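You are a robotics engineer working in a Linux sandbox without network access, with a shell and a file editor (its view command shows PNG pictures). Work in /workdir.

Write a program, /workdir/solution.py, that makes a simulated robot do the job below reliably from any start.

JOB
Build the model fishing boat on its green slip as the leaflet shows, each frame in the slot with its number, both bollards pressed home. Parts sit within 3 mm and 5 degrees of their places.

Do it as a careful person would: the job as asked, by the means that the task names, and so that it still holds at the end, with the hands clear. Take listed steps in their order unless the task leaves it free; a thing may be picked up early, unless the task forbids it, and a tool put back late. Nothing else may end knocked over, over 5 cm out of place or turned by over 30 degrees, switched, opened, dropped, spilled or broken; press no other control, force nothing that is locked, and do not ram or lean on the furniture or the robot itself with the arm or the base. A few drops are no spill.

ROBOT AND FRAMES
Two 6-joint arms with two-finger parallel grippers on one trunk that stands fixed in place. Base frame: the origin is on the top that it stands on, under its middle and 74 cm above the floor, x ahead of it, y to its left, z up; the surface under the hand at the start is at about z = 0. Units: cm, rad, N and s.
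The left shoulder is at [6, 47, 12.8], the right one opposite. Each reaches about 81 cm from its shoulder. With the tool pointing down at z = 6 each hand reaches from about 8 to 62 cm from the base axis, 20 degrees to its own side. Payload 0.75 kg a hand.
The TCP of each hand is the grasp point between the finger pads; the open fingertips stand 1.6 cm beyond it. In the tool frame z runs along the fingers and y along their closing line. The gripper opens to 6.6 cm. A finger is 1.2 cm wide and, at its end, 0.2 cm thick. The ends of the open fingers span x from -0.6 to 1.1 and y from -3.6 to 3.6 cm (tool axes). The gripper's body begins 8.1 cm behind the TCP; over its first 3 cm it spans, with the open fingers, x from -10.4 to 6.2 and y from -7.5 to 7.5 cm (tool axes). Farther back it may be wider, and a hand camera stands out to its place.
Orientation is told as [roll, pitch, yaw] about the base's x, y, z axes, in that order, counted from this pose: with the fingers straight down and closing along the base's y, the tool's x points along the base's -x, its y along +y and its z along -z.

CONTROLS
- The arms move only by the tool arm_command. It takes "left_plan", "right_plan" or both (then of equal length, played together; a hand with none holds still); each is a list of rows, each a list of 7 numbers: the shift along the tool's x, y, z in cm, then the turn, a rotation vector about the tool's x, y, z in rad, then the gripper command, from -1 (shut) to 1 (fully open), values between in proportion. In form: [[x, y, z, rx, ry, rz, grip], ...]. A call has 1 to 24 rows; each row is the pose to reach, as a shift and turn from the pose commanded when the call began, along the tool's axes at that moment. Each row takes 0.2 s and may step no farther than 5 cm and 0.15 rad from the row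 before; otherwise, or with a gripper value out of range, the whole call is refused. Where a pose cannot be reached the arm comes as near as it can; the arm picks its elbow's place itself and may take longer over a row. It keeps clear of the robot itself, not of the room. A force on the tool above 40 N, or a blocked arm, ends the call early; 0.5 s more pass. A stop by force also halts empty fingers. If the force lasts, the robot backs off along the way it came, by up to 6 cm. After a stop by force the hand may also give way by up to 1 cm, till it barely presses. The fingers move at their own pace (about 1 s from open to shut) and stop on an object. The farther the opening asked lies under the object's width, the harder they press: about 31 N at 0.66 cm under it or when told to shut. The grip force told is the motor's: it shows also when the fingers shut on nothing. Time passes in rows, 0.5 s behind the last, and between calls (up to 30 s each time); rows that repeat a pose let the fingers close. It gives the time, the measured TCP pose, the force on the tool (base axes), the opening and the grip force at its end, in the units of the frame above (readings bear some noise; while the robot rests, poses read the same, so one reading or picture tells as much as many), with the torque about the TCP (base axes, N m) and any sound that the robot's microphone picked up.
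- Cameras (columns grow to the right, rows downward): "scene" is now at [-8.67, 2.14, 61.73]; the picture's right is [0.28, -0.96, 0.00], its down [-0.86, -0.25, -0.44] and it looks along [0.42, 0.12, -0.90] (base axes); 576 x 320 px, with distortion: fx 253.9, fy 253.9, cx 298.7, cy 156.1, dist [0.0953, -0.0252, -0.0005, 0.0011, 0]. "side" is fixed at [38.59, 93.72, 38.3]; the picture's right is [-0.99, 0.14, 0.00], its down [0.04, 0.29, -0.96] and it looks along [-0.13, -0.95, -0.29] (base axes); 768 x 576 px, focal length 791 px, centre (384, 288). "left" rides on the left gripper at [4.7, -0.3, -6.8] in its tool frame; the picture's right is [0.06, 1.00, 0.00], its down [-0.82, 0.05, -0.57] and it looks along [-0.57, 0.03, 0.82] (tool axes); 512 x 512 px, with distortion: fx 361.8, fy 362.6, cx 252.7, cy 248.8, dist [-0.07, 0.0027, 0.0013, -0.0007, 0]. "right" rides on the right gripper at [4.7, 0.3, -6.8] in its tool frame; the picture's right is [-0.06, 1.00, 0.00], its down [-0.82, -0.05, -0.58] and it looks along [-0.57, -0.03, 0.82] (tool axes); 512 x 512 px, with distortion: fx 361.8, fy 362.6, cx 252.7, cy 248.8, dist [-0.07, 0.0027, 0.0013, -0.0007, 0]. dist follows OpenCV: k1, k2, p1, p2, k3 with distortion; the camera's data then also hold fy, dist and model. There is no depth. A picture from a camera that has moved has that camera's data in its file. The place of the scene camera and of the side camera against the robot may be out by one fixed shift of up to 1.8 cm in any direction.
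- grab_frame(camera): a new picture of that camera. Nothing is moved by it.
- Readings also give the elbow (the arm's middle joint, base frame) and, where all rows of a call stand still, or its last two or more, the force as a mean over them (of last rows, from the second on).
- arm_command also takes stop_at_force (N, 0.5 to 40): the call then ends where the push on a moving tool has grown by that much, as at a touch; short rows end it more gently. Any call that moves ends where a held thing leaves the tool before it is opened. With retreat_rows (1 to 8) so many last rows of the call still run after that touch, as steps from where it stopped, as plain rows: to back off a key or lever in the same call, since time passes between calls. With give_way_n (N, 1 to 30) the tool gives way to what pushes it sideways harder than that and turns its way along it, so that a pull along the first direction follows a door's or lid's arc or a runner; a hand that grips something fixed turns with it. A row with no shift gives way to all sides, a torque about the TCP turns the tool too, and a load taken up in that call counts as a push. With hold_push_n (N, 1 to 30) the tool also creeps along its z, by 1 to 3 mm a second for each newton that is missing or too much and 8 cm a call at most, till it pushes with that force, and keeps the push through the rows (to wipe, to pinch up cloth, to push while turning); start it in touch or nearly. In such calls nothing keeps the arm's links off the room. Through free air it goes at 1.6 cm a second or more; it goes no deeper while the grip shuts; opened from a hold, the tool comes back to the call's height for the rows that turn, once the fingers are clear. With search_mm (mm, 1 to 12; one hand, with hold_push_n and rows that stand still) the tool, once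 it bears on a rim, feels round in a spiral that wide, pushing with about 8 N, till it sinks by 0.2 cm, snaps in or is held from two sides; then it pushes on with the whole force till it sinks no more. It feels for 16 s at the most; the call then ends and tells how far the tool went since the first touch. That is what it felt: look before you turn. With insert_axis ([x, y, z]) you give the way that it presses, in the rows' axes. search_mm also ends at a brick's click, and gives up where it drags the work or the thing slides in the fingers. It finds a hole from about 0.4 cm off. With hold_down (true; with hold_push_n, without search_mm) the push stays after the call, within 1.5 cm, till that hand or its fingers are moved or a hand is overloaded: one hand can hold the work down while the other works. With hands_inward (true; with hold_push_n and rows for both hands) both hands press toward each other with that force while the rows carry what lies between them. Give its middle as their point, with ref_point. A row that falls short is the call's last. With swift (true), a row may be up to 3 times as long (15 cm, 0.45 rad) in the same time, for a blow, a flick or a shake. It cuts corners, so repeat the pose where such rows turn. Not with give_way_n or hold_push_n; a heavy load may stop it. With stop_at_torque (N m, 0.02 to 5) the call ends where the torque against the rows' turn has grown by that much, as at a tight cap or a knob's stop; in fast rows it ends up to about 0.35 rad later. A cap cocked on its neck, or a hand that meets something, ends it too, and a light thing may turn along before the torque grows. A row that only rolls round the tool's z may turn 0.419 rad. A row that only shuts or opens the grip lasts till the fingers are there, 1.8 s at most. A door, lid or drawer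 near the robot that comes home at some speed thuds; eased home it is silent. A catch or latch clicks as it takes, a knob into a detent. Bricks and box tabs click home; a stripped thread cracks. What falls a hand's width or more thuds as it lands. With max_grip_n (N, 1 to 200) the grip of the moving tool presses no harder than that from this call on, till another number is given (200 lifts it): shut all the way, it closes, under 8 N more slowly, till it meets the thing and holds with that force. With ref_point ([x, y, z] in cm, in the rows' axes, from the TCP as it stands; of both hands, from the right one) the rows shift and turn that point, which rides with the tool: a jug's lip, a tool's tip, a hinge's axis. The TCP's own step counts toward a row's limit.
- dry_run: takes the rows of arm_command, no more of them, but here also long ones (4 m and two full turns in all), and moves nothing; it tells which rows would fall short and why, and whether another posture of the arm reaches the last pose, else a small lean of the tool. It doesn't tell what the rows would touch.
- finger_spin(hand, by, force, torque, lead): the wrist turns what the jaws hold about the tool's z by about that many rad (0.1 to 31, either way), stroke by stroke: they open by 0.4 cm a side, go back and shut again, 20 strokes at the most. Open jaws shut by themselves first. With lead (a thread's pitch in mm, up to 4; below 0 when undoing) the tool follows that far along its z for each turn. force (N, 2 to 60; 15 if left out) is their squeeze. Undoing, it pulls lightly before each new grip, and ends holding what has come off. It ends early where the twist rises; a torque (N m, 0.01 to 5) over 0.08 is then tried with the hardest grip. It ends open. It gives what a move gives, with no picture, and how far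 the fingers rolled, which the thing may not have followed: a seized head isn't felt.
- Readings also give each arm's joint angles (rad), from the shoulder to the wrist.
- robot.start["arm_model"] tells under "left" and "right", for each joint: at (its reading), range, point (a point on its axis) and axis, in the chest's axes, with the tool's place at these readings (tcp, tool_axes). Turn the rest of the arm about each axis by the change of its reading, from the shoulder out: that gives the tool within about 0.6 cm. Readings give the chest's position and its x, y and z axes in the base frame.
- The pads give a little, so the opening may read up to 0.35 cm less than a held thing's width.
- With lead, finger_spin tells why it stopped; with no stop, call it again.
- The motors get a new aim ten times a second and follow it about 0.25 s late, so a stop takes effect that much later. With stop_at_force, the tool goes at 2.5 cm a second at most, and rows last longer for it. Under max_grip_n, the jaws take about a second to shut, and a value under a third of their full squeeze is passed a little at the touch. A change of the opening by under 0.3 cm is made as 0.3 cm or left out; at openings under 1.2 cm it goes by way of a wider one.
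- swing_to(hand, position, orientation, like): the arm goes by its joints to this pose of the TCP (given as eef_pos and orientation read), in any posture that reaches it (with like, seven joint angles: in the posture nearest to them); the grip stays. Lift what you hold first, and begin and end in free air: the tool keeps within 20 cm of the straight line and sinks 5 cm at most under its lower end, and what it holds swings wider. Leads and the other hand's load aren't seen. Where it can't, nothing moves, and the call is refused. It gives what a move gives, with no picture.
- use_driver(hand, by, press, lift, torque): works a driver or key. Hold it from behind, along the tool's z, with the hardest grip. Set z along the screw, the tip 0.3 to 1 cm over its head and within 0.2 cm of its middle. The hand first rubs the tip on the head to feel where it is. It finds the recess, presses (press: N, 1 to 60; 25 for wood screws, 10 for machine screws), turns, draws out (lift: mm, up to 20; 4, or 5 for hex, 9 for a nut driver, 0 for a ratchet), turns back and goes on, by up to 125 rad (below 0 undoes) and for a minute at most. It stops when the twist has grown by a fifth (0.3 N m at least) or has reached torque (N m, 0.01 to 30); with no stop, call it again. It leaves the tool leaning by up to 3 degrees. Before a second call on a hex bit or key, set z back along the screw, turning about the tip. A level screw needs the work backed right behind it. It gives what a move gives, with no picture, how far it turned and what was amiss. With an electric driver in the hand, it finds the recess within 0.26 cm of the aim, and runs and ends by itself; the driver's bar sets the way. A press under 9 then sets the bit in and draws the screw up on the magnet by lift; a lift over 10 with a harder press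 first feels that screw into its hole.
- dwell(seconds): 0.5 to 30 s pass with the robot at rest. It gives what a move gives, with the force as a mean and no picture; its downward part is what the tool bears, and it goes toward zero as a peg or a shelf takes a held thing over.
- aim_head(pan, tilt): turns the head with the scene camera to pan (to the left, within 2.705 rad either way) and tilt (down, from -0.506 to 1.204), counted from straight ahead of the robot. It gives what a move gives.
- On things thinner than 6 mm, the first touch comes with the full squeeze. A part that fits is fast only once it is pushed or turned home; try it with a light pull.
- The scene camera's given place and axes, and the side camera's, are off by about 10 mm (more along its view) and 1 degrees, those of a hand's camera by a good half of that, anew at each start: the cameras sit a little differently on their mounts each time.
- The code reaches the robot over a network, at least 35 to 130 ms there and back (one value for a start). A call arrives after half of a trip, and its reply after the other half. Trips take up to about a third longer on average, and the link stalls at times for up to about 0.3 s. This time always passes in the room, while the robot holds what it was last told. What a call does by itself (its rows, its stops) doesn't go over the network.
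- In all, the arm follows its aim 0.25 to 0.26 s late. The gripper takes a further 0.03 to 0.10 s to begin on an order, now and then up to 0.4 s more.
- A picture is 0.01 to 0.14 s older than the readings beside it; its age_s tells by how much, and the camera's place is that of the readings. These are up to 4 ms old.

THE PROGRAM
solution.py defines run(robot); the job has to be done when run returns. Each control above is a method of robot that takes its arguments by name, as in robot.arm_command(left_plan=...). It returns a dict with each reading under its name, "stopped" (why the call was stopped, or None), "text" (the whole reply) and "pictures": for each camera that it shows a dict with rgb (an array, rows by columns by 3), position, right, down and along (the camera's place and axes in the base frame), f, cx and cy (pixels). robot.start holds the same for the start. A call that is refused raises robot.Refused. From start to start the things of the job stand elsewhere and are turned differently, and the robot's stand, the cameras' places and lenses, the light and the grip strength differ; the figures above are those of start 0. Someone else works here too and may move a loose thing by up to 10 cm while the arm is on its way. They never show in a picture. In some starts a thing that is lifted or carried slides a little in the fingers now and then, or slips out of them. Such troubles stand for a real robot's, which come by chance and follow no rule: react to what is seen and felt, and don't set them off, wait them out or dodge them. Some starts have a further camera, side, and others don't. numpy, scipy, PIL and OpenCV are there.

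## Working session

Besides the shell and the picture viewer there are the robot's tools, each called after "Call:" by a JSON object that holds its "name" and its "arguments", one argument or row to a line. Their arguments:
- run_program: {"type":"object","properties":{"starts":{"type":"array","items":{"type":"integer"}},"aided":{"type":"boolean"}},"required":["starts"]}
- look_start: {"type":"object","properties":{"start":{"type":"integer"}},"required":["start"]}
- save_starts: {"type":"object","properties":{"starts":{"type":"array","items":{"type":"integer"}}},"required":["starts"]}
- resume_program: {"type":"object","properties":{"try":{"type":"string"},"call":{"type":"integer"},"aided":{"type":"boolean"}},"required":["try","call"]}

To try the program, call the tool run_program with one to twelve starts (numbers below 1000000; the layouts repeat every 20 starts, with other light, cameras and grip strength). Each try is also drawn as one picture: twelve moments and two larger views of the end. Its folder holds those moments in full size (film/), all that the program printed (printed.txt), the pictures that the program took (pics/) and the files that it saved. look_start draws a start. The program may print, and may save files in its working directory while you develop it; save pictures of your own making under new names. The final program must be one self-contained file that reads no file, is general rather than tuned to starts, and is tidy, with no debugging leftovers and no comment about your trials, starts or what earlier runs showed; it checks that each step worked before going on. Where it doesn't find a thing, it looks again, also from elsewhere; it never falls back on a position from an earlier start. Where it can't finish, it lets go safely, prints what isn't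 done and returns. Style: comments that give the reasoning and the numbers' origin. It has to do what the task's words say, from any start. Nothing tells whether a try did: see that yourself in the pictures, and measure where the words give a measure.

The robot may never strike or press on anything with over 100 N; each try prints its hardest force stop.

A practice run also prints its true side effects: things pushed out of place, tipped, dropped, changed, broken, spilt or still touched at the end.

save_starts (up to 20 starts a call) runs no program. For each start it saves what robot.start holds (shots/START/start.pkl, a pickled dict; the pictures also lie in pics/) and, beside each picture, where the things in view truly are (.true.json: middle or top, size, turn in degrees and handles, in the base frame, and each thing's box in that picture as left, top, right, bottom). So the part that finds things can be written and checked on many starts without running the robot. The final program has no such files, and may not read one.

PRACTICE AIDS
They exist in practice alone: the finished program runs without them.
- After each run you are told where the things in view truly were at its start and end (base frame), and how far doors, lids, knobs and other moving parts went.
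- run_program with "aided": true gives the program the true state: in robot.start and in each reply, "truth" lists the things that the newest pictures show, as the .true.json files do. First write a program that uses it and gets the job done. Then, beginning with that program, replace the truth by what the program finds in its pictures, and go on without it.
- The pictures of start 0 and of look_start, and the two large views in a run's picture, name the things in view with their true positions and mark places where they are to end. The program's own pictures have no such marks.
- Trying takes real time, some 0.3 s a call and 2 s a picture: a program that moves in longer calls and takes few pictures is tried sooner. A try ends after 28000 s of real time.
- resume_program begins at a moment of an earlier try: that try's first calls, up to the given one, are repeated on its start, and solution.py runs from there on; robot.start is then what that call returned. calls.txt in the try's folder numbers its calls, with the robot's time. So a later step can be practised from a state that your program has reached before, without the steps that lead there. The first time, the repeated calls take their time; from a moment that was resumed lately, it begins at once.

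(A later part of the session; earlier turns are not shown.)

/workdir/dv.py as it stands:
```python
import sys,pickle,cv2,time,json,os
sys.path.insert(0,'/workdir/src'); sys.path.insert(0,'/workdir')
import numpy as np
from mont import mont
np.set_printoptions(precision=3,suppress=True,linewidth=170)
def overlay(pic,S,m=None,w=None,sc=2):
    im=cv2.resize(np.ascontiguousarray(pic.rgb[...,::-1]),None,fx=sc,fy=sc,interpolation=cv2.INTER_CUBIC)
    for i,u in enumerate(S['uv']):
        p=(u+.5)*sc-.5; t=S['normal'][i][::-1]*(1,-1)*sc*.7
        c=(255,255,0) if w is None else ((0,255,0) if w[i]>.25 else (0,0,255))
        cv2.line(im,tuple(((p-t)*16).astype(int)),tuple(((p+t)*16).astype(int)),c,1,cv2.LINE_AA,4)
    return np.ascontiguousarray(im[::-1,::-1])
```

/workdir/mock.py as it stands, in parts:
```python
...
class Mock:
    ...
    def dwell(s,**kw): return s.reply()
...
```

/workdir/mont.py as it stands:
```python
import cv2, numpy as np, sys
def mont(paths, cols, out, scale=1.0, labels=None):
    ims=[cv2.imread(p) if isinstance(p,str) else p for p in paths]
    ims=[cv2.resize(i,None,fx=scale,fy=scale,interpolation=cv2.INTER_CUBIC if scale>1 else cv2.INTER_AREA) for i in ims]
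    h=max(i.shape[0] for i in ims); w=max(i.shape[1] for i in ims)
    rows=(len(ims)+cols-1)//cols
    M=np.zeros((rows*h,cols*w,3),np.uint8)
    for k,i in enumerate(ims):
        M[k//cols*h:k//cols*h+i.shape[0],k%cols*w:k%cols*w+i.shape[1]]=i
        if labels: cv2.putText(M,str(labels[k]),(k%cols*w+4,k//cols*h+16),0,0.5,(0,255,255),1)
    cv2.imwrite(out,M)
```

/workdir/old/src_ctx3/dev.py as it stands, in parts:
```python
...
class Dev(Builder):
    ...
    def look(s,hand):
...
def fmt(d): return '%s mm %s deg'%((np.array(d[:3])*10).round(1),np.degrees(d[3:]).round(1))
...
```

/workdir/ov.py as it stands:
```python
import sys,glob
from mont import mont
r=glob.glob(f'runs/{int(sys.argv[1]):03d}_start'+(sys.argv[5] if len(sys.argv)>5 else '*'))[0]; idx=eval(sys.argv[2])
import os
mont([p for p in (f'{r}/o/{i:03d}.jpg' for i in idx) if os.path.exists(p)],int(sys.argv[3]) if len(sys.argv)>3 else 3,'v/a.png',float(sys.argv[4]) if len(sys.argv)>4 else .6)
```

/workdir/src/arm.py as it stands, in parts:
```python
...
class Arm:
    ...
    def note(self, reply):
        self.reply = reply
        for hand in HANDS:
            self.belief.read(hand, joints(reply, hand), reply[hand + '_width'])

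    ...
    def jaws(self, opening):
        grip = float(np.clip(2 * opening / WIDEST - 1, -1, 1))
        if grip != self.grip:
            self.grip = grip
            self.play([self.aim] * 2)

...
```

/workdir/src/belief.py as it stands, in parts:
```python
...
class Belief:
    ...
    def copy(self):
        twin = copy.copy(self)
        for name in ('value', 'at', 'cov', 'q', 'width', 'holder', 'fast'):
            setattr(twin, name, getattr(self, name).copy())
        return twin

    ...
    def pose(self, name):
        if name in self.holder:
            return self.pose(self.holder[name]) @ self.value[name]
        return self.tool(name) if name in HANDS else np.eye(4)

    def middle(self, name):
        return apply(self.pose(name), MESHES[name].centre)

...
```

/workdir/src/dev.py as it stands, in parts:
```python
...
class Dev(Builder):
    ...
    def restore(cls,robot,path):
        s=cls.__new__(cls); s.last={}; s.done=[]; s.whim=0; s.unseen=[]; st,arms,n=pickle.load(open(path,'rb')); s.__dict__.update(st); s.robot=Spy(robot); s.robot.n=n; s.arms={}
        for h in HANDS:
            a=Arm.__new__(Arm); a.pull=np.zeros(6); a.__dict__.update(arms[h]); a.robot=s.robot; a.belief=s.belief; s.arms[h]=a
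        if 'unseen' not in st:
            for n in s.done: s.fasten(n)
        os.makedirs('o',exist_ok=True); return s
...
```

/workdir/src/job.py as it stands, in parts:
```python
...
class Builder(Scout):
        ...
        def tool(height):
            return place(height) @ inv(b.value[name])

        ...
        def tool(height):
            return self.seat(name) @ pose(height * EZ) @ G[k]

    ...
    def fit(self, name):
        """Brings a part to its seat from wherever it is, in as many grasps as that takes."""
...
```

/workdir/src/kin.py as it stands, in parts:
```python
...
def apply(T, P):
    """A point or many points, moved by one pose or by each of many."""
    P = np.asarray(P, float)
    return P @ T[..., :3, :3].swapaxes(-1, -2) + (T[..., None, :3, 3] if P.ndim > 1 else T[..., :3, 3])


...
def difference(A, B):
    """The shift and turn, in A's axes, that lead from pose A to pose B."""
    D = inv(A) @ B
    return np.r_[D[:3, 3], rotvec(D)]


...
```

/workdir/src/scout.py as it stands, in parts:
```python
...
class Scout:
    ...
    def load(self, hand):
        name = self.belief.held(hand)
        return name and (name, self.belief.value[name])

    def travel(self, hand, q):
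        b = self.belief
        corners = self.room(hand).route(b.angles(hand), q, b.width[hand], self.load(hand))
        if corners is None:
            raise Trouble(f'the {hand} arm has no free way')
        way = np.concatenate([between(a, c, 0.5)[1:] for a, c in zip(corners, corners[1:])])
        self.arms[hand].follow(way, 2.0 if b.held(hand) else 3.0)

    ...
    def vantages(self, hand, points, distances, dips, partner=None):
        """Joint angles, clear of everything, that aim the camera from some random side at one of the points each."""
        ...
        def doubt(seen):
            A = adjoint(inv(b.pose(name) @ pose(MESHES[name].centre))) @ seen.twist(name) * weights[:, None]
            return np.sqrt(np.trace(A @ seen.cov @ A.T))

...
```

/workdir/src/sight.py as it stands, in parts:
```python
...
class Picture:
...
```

View /workdir/v/a.png

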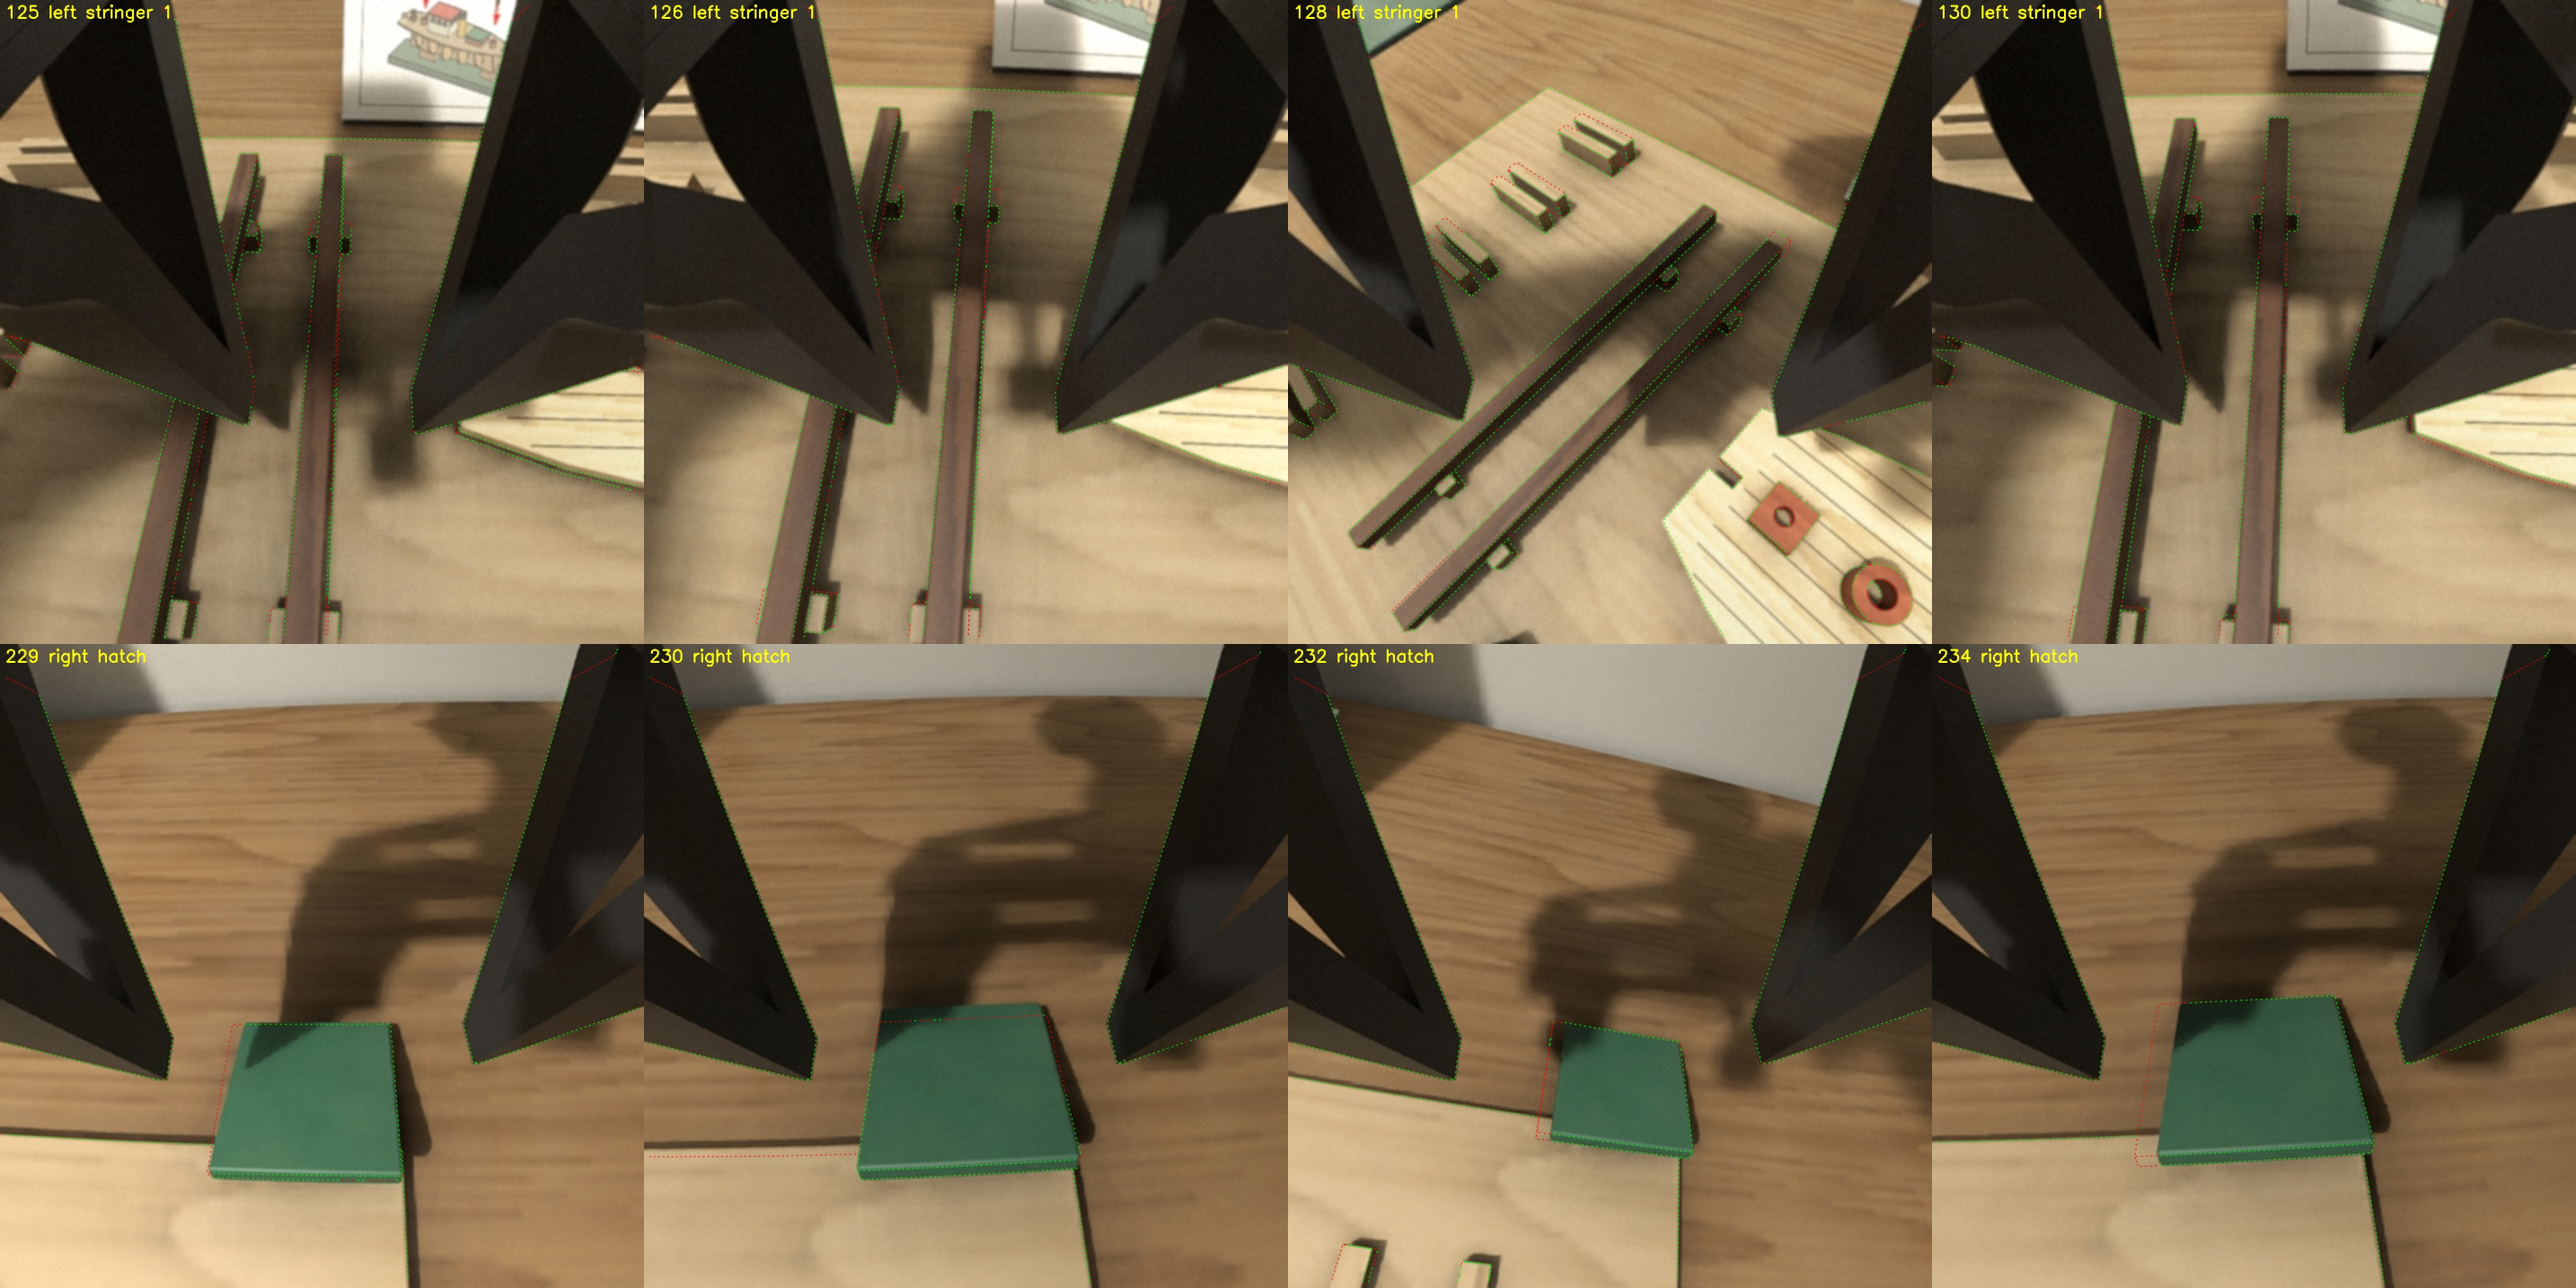

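```bash
cd /workdir; for f in runs/03[23]_start*/printed.txt; do grep -v "^  \[" $f | grep -A3 "^plan stringer" | grep -v "^--" | tr '\n' ' ' | sed 's/plan /\n/g' | sed 's/  */ /g; s/ put [0-9.]*//; s/mm \[[^]]*\] deg//g' | cut -c1-190; done | grep -v "^$"; sed -n '382,400p' /dev/null; sed -n 372,386p runs/033_start100/calls.txt | cut -c1-260
```

```text
stringer 1 left 1.22 [0. 2.2 0.3] [ 0. 0. -1.] [-0. 1. 0.] at grasp [ 1.3 -1.8 -0.6]  width 0.7 24.2 in hand [1.9 0. 1.2]  
stringer 2 left 1.28 [0. 2.2 0.3] [ 0. 0. -1.] [-0. 1. 0.] at grasp [ 1.4 -1.1 0.4]  width 0.7 24.8 in hand [2. 0.2 1.5]  
stringer 1 left 1.18 [0. 2.2 0.3] [ 0. 0. -1.] [-0. 1. 0.] at grasp [ 1.3 -1.4 -0.1]  width 0.0 19.4 stringer 1: the fingers did not shut on it 
stringer 1 left 1.57 [0. 2.2 0.3] [ 0. 0. -1.] [-0. 1. 0.] at grasp [-1.2 0.3 -1.7]  width 0.0 20.5 stringer 1: the fingers did not shut on it 
stringer 1 left 1.74 [ 0. -2.2 0.3] [ 0. -0.26 -0.97] [ 0. 0.97 -0.26] at grasp [ 0.3 -0.4 -0.7]  width 0.7 25.5 in hand [ 0.5 -0.1 -0.8]  
stringer 1 left 1.68 [ 0. -2.2 0.3] [ 0. 0. -1.] [-0. 1. 0.] at grasp [-0.1 -0.5 -0.9]  width 0.7 25.9 in hand [ 0. -0.1 -0.8]  
stringer 2 left 1.19 [0. 2.2 0.3] [ 0. 0. -1.] [-0. 1. 0.] at grasp [ 0.8 -0.1 -0. ]  width 0.7 25.7 in hand [ 1.3 -0. 0.4]  
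stringer 1 left 1.19 [0. 2.2 0.3] [ 0. 0. -1.] [-0. 1. 0.] at grasp [ 2.9 -1.4 -0.2]  width 0.69 23.8 in hand [ 3. 0.1 -0.8]  
stringer 2 left 1.2 [0. 2.2 0.3] [ 0. 0. -1.] [-0. 1. 0.] at grasp [ 0.9 -1.5 0.3]  width 0.69 23.4 in hand [ 1.7 -0.1 1.6]  
stringer 2 left 1.2 [0. 2.2 0.3] [ 0. 0. -1.] [-0. 1. 0.] at grasp [ 0.2 -0. -1. ]  width 0.69 24.4 in hand [ 0.6 -0.2 -0. ]  
stringer 1 left 1.24 [0. 2.2 0.3] [ 0. 0. -1.] [-0. 1. 0.] at grasp [ 2. -2.6 -0.1]  width 0.68 25.0 in hand [ 2.1 -0.4 -0.4]  
stringer 2 left 1.31 [0. 2.2 0.3] [ 0. -0.26 -0.97] [ 0. 0.97 -0.26] at grasp [ 1.9 -1. 0. ]  width 0.68 26.8 in hand [ 1.7 0.7 -0.2]  
stringer 1 left 1.22 [0. 2.2 0.3] [ 0. 0. -1.] [-0. 1. 0.] at grasp [ 1.8 -2.1 -0. ]  width 0.71 23.5 in hand [2.5 0.1 1.5]  
stringer 1 right 1.21 [ 0. -2.2 0.3] [ 0. 0. -1.] [ 0. -1. 0.] at grasp [-0.5 -1.9 -5.3]  width 0.71 24.2 in hand [-0.3 0.4 -3.3]  
stringer 1 right 1.22 [ 0. -2.2 0.3] [ 0. 0. -1.] [ 0. -1. 0.] at grasp [ 0.4 -0.7 -0.8]  width 0.71 24.3 in hand [ 0.6 0. -0.2]  
stringer 2 left 1.26 [0. 2.2 0.3] [ 0. 0. -1.] [-0. 1. 0.] at grasp [2.8 1. 0.5]  width 0.71 23.9 in hand [ 3.4 -0. 1.2]  
stringer 2 right 1.24 [ 0. -2.2 0.3] [ 0. 0. -1.] [ 0. -1. 0.] at grasp [ 0. -1.2 -2.5]  width 0.71 24.2 in hand [ 0.4 0.2 -1.2]  
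stringer 2 right 1.21 [ 0. -2.2 0.3] [ 0. 0.26 -0.97] [ 0. -0.97 -0.26] at grasp [-0.6 -0.8 0.2]  width 0.71 24.5 in hand [-0.2 -0. 1.1]  
stringer 1 left 1.18 [0. 2.2 0.3] [ 0. 0. -1.] [-0. 1. 0.] at grasp [-0.9 0.2 -0.6]  width 0.69 24.5 in hand [-0.3 0. 1.2]  
stringer 2 left 1.19 [0. 2.2 0.3] [ 0. 0. -1.] [-0. 1. 0.] at grasp [-0.8 -1.1 -1.1]  width 0.7 24.8 in hand [-0.2 0. 0. ]  
stringer 1 left 1.25 [0. 2.2 0.3] [ 0. -0.26 -0.97] [ 0. 0.97 -0.26] at grasp [ 0.3 -2. -0.3]  width 0.7 23.2 in hand [ 0.4 0. -0.2]  
stringer 1 right 1.23 [0. 2.2 0.3] [ 0. 0.26 -0.97] [ 0. -0.97 -0.26] at grasp [-0. -0.3 -3.2]  width 0.7 23.0 in hand [ 0.1 0.2 -3.2]  
stringer 1 right 1.51 [ 0. -2.2 0.3] [ 0. 0.26 -0.97] [ 0. -0.97 -0.26] at grasp [ 0.8 -1. -1.2]  width 0.7 23.2 in hand [1.1 0.1 0.2]  
stringer 2 left 1.29 [0. 2.2 0.3] [ 0. -0.26 -0.97] [ 0. 0.97 -0.26] at grasp [ 0.2 -0.5 0. ]  width 0.7 23.3 in hand [ 0.2 -0.1 0.1]  
stringer 1 left 1.24 [0. 2.2 0.3] [ 0. 0. -1.] [-0. 1. 0.] at grasp [-0.2 -1.3 0.1]  width 0.7 23.7 in hand [0.3 0. 1. ]  
stringer 2 left 1.29 [0. 2.2 0.3] [ 0. -0.26 -0.97] [ 0. 0.97 -0.26] at grasp [ 0.5 -0.2 1.5]  width 0.7 24.7 in hand [0.5 0. 1.3]  
372 663.9 s arm_command
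373 665.3 s arm_command
374 670.8 s arm_command
375 672.4 s arm_command
376 672.5 s grab_frame
377 675.0 s arm_command
378 675.1 s grab_frame
379 677.2 s arm_command
380 678.4 s arm_command
381 679.4 s arm_command
382 680.7 s arm_command
383 682.9 s dwell
384 685.3 s arm_command
385 688.8 s arm_command
386 689.6 s swing_to
```

```bash
cd /workdir; cat > solution.py <<'E'
import sys; sys.path.insert(0,'/workdir/src')
from dev import *
def run(robot):
  try:
    s=Dev.restore(robot,'/workdir/runs/033_start100/ck_trouble1.pkl'); b=s.belief; a=s.arms['left']; a.grip=-1.0
    a.note(robot.dwell(seconds=0.5)); print('RES',b.width)
    s.look('left')
    P=apply(b.tool('left'),TIP); s.arms['right'].jaws(WIDEST)
    for k in range(2):
        s.travel('right',s.vantages('right',np.tile(P,(12000,1)),(13,24),(8,30))[0]); s.look('right')
        print('RES',fmt(difference(b.pose('stringer 1'),b.tool('left')@pose(TIP))), b.middle('stringer 1'))
  except Exception:
    import traceback; traceback.print_exc(file=sys.stdout)
  finally: print(' '*3200)
E
```

```text
(no output)
```

Call:
{"name": "resume_program", "arguments": {
  "try": "033_start100",
  "call": 381
}}

```text
start 100: the program ran to its end; ended at 693 s after 7 calls; force stops 0; side effects: none; picture: runs/034_start100/film.png
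truly, at the start (base frame, cm): boat keel middle [46.3, 4.9, 5.4], turned -90.0 degrees; red dot frame middle [25.7, 38.5, 3.5], turned 0.0 degrees; orange dot frame middle [41.3, 38.5, 3.5], turned 0.0 degrees; yellow dot frame middle [30.9, 38.5, 3.5], turned 0.0 degrees; green dot frame middle [46.5, 38.5, 3.5], turned 0.0 degrees; blue dot frame middle [36.1, 38.5, 3.5], turned 0.0 degrees; purple dot frame middle [20.5, 38.5, 3.5], turned 0.0 degrees; deck stringer middle [35.5, 25.8, 2.2], turned 0.0 degrees; deck stringer middle [35.5, 29.4, 2.2], turned 0.0 degrees; boat deck middle [36.7, 5.0, 2.7], turned -90.0 degrees; white wheelhouse middle [42.0, -19.1, 3.0], turned -109.0 degrees; wheelhouse roof middle [29.7, -28.7, 1.5], turned 3.0 degrees; hatch cover middle [50.5, -34.6, 1.2], turned 1.0 degrees; boat funnel middle [36.8, -26.6, 3.8], turned -56.0 degrees; tall mast middle [25.0, -17.5, 7.2], turned -90.0 degrees; short mast middle [25.0, -22.5, 5.4], turned -90.0 degrees
truly, at the end (base frame, cm): boat keel middle [23.0, 4.9, 7.6], turned -90.0 degrees; red dot frame middle [23.0, 16.0, 8.1], turned -90.0 degrees; orange dot frame middle [23.0, 11.6, 8.1], turned -90.0 degrees; yellow dot frame middle [23.0, 7.2, 8.1], turned -90.0 degrees; green dot frame middle [23.0, 2.8, 8.1], turned 90.0 degrees; blue dot frame middle [23.0, -1.6, 8.1], turned -90.0 degrees; purple dot frame middle [23.0, -6.0, 8.1], turned -90.0 degrees; deck stringer middle [35.5, 25.8, 2.2], turned 0.0 degrees; deck stringer middle [35.5, 29.4, 2.2], turned 0.0 degrees; boat deck middle [36.7, 5.0, 2.7], turned -90.0 degrees; white wheelhouse middle [42.0, -19.1, 3.0], turned -109.0 degrees; wheelhouse roof middle [29.7, -28.7, 1.5], turned 3.0 degrees; hatch cover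 middle [50.6, -34.6, 1.1], turned 0.0 degrees; boat funnel middle [36.8, -26.6, 3.8], turned -56.0 degrees; tall mast middle [25.0, -17.5, 7.2], turned -90.0 degrees; short mast middle [25.0, -22.5, 5.4], turned -90.0 degrees
```

```bash
cd /workdir; cat runs/034_start100/printed.txt | head -12 | cut -c1-200; ls runs/034_start100/o; python ov.py 34 "[127,128,129]" 3 0.9 100
```

```text
RES {'left': 0.0, 'right': 6.6}
  [127 l stringer 1] jump 0.4 deck:0.50/88 left finger +:0.36/148 left finger -:0.45/142
  [128 r stringer 1] jump 0.8 boat:0.61/208
RES [ 1.8 25.8 13.3] mm [-123.2 -119.4   -0.4] deg [12.848 20.654  2.363]
  [129 r stringer 1] jump 1.2 boat:0.69/128
RES [ 0.1 24.6 14. ] mm [-122.4 -120.5   -2. ] deg [12.725 20.814  2.251]
                                                                                                                                                                                                        
127.jpg
127.pkl
128.jpg
128.pkl
129.jpg
129.pkl
```

View /workdir/v/a.png

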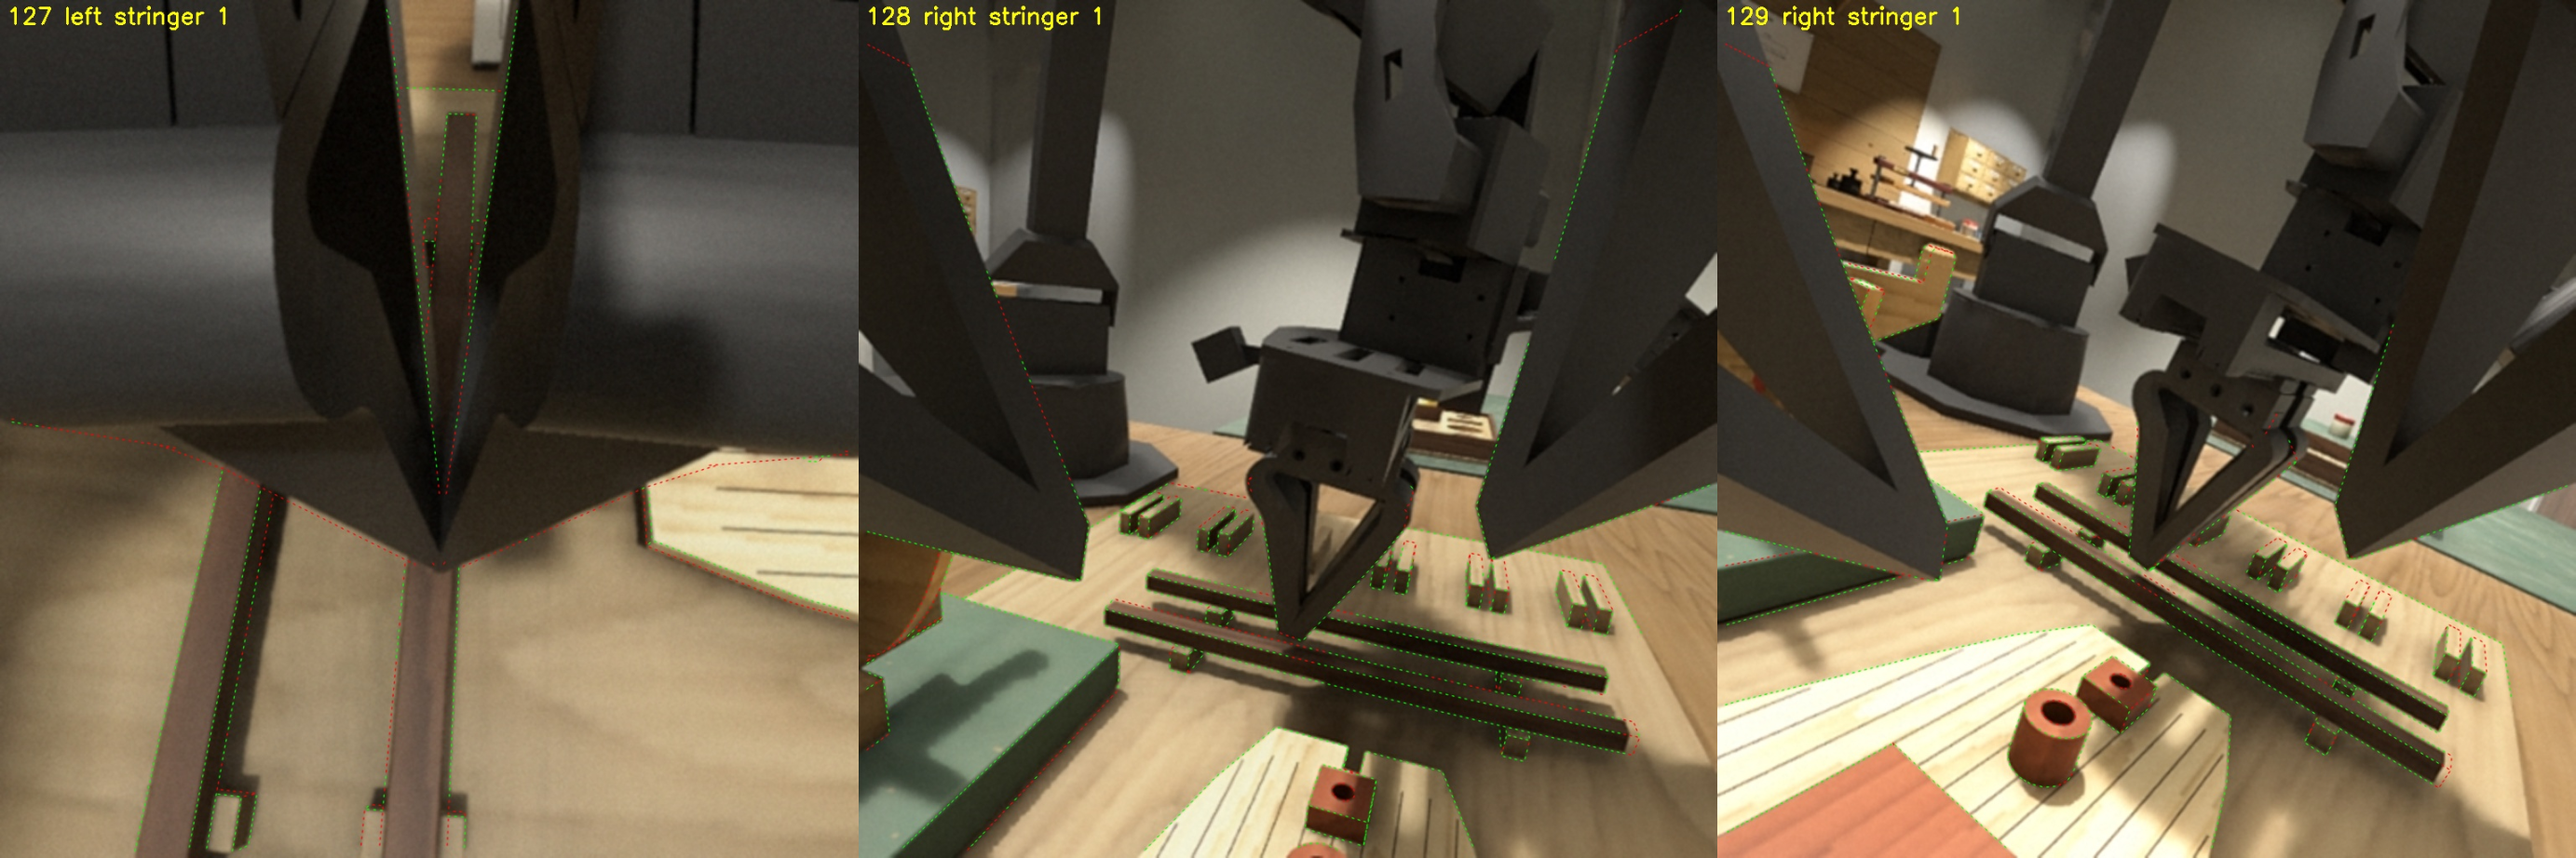

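```bash
cd /workdir; cat > t3.py <<'E'
from dv import *
from dev import *
r='runs/033_start100'
for k in (124,125,126,127,128,129,130):
    data,hand,b=pickle.load(open(f'{r}/o/{k:03d}.pkl','rb')); pic=Picture(data)
    z0=b.middle('stringer 1'); b.see(pic,hand)
    print(k,hand,z0.round(2),b.middle('stringer 1').round(2),b.doubt('stringer 1').round(2),'tip',apply(b.tool('left'),TIP).round(2),b.q['left'].round(3))
for c in ('trouble1','trouble2'):
    st,arms,n=pickle.load(open(f'{r}/ck_{c}.pkl','rb')); b=st['belief']; print(c,b.middle('stringer 1').round(2),b.doubt('stringer 1').round(2),apply(b.tool('left'),TIP).round(2),b.q['left'].round(3),arms['left']['aim'].round(3), arms['left']['reply']['left_contact_force'])
E
python t3.py
```

```text
124 left [12.49 20.83  2.2 ] [12.49 20.83  2.2 ] [0.01 0.01 0.01 0.01 0.   0.  ] tip [-2.6  11.13 11.73] [ 1.295 -0.059  2.003 -0.307  1.177 -1.731]
125 left [12.49 20.83  2.2 ] [12.47 20.71  2.68] [0.23 0.02 0.17 0.01 0.02 0.  ] tip [10.07 20.31  5.14] [0.654 0.138 1.96  0.003 1.103 0.637]
126 left [12.68 20.66  3.23] [12.67 20.7   3.33] [0.2  0.01 0.08 0.01 0.01 0.  ] tip [10.36 20.35  4.59] [0.598 0.209 1.89  0.094 1.19  0.555]
127 left [12.65 20.79  3.26] [12.65 20.79  3.26] [0.2  0.03 0.09 0.01 0.01 0.  ] tip [ 5.43 10.8  18.99] [0.511 0.168 1.69  0.819 1.597 0.49 ]
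128 left [12.65 20.79  3.26] [12.8  20.62  2.72] [0.12 0.04 0.09 0.01 0.02 0.01] tip [11.75 17.96  9.64] [0.635 0.256 1.643 0.07  1.457 1.354]
129 left [12.77 20.63  2.71] [12.9  20.7   3.34] [0.24 0.03 0.1  0.06 0.01 0.01] tip [10.5  20.54  5.7 ] [ 0.652  0.143  1.932 -0.016  1.138  0.649]
130 left [12.9  20.7   3.34] [12.85 20.69  3.38] [0.21 0.03 0.08 0.06 0.01 0.01] tip [10.7  20.67  4.75] [0.604 0.23  1.855 0.059 1.236 0.574]
trouble1 [12.65 20.79  3.26] [0.2  0.03 0.09 0.01 0.01 0.  ] [10.34 20.63  3.36] [0.597 0.222 1.917 0.087 1.145 0.555] [0.601 0.227 1.917 0.068 1.15  0.57 ] [1.7, -1.0, 1.2]
trouble2 [12.8  20.73  3.21] [0.21 0.04 0.09 0.05 0.01 0.01] [10.69 20.71  3.52] [0.603 0.246 1.877 0.061 1.193 0.574] [0.605 0.239 1.874 0.061 1.192 0.579] [2.7, -1.3, 2.5]
```

```bash
cd /workdir; cat > t3.py <<'E'
from dv import *
from dev import *
r='runs/033_start100'; ims=[]
data,hand,b=pickle.load(open(f'{r}/o/125.pkl','rb')); pic=Picture(data)
t=b.copy(); print(t.fit(pic,hand)); ims.append(overlay(pic,*t.seen)); print(t.middle('stringer 1'))
print(b.see(pic,hand)); ims.append(overlay(pic,*b.seen)); print(b.middle('stringer 1'),b.pose('stringer 1').round(3))
ims.append(np.ascontiguousarray(cv2.resize(np.array(data['rgb'])[::-1,::-1,::-1],ims[0].shape[:2],interpolation=cv2.INTER_CUBIC)))
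mont([cv2.resize(np.uint8(255*(i[100:1024,350:700]/255.)**.6),None,fx=1.5,fy=1.5) for i in ims],3,'v/a.png')
E
python t3.py; sed -n '/^def likeness/,$p' src/sight.py
```

```text
{'board': (np.float64(0.8583333333333333), np.int64(120)), 'deck': (np.float64(0.4897550705232431), np.int64(83)), 'stringer 1': (np.float64(0.5339408678205403), np.int64(289)), 'stringer 2': (np.float64(0.85), np.int64(220)), 'left finger +': (np.float64(0.7959183673469388), np.int64(147)), 'left finger -': (np.float64(0.9513888888888888), np.int64(144))}
[12.493 20.816  2.202]
{'board': (np.float64(0.8699186991869918), np.int64(123)), 'deck': (np.float64(0.48975161951392965), np.int64(83)), 'stringer 1': (np.float64(0.7349299833084785), np.int64(288)), 'stringer 2': (np.float64(0.85), np.int64(220)), 'left finger +': (np.float64(0.7972972972972973), np.int64(148)), 'left finger -': (np.float64(0.951048951048951), np.int64(143))}
[12.517 20.662  3.228] [[-0.017 -0.989  0.144 12.459]
 [ 1.    -0.019 -0.008 20.665]
 [ 0.011  0.144  0.99   2.832]
 [ 0.     0.     0.     1.   ]]
def likeness(step, expect, unknown):
    """How well a step in log colour across an edge agrees with the step that the model expects."""
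    light, want_light = step @ THIRD, expect @ THIRD
    tint, want_tint = step - light[..., None], expect - want_light[..., None]
    tinted = np.linalg.norm(want_tint, axis=-1)
    by_tint = np.einsum('...c,...c', tint, 2.0 * want_tint / tinted.clip(0.2)[..., None])
    by_tint = np.where(unknown, np.sqrt(np.einsum('...c,...c', tint, tint)), by_tint)
    trust = ((np.abs(want_light) - 0.1) / 0.4).clip(0, 1)
    by_light = np.maximum(light * (np.sign(want_light) * (0.7 + 0.3 * trust)), np.abs(light) * (0.7 * (1 - trust)))
    return (by_tint + by_light * (1 - 0.6 * (tinted / 0.4).clip(0, 1))).clip(0)


def agreement(picture, camera, S, twists, scale):
    """Share of the sampled edges that the picture shows, for each of many motions of the samples."""
    centre = S['P'].mean(0)
    turn = Rot.from_rotvec(twists[:, 3:]).as_matrix()
    shift = centre + twists[:, :3] + np.cross(twists[:, 3:], centre) - camera[:3, 3]
    Q = (S['P'] - centre) @ (turn.transpose(0, 2, 1) @ camera[:3, :3]) + (shift @ camera[:3, :3])[:, None]
    uv = picture.project(Q.astype(np.float32)).astype(np.float32)
    across = (S['normal'] * scale).astype(np.float32)
    a, b = (cv2.remap(picture.blurred(scale), uv + k * across, None, cv2.INTER_LINEAR, borderMode=cv2.BORDER_REPLICATE)
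            for k in (-1, 1))
    expect = S['expect'].astype(np.float32)
    s = likeness(b - a, expect, S['unknown'])
    full = 0.1 + 0.3 * np.linalg.norm(expect, axis=1)
    return (s / (s + full)) @ full / full.sum()


def search(picture, camera, samples, spread, rng, count=600):
    """The motion spread @ u (u about standard normal) that lays the samples best on the picture's edges.

    samples(scale) gives the edge samples for a blur of that many pixels; the blur shrinks with the swarm."""
    S = samples(2)
    if len(S['P']) < 6:
        return np.zeros(spread.shape[1])
    pixels = np.linalg.svd(S['twist'] @ spread / np.sqrt(len(S['P'])), full_matrices=False)
    size, ways = pixels[1], pixels[2]
    swarm = rng.standard_normal((2 * count, len(size))) * 1.3
    swarm[0] = 0
    for scale in (8, 6, 4, 3, 2, 1.5):
        if scale > max(size[0], 2):
            continue
        S = max(samples(scale), S, key=lambda one: len(one['P']) >= 6)
        score = agreement(picture, camera, S, swarm @ ways @ spread.T, scale) - 0.002 * (swarm ** 2).sum(1)
        best = swarm[np.argsort(-score)[:count // 20]]
        swarm = np.repeat(best, 20, axis=0)
        jitter = rng.standard_normal(swarm.shape) * np.minimum(0.4 * scale / size.clip(1e-6), 0.5)
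        jitter[::20] = 0
        swarm += jitter
    return best[0] @ ways


def pick(S, keep):
    return {key: value[keep] for key, value in S.items()}


def edge_profiles(picture, S, reach):
    """How much the picture looks like each sample's edge at each offset along its normal."""
    d = np.arange(-reach - 2, reach + 3, dtype=np.float32)
    n = S['normal'].astype(np.float32)
    line = S['uv'].astype(np.float32)[:, None] + n[:, None] * d[:, None]
    side = (n[:, ::-1] * np.float32((1.5, -1.5)))[:, None]
    I = sum(cv2.remap(picture.soft, line + k * side, None, cv2.INTER_LINEAR, borderMode=cv2.BORDER_REPLICATE)
            for k in (-1, 0, 1)) / 3
    level = (I[:, 4:] + I[:, :-4]) / 2 + 12
    G = (I[:, 3:-1] - I[:, 1:-3]) / level
    strength = likeness(G, S['expect'][:, None], S['unknown'][:, None])
    raw = strength * level.mean(2)
    mid, before, after = raw[:, 1:-1], raw[:, :-2], raw[:, 2:]
    peak = (mid > before) & (mid >= after)
    where = d[3:-3] + 0.5 * (before - after) / np.minimum(before + after - 2 * mid, -1e-6) * peak
    s = strength[:, 1:-1]
    return where, np.where(peak, s * s / (s * s + 0.08 ** 2), 0)


def match(where, score, offset, width):
    """The likeliest edge near each predicted offset, and its weight."""
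    fit = score * np.exp(-0.5 * ((where - offset[:, None]) / np.reshape(width, (-1, 1))) ** 2)
    k = fit.argmax(1)
    rows = np.arange(len(k))
    best = fit[rows, k]
    return where[rows, k], best * best / (fit.sum(1) + 1e-6)
```

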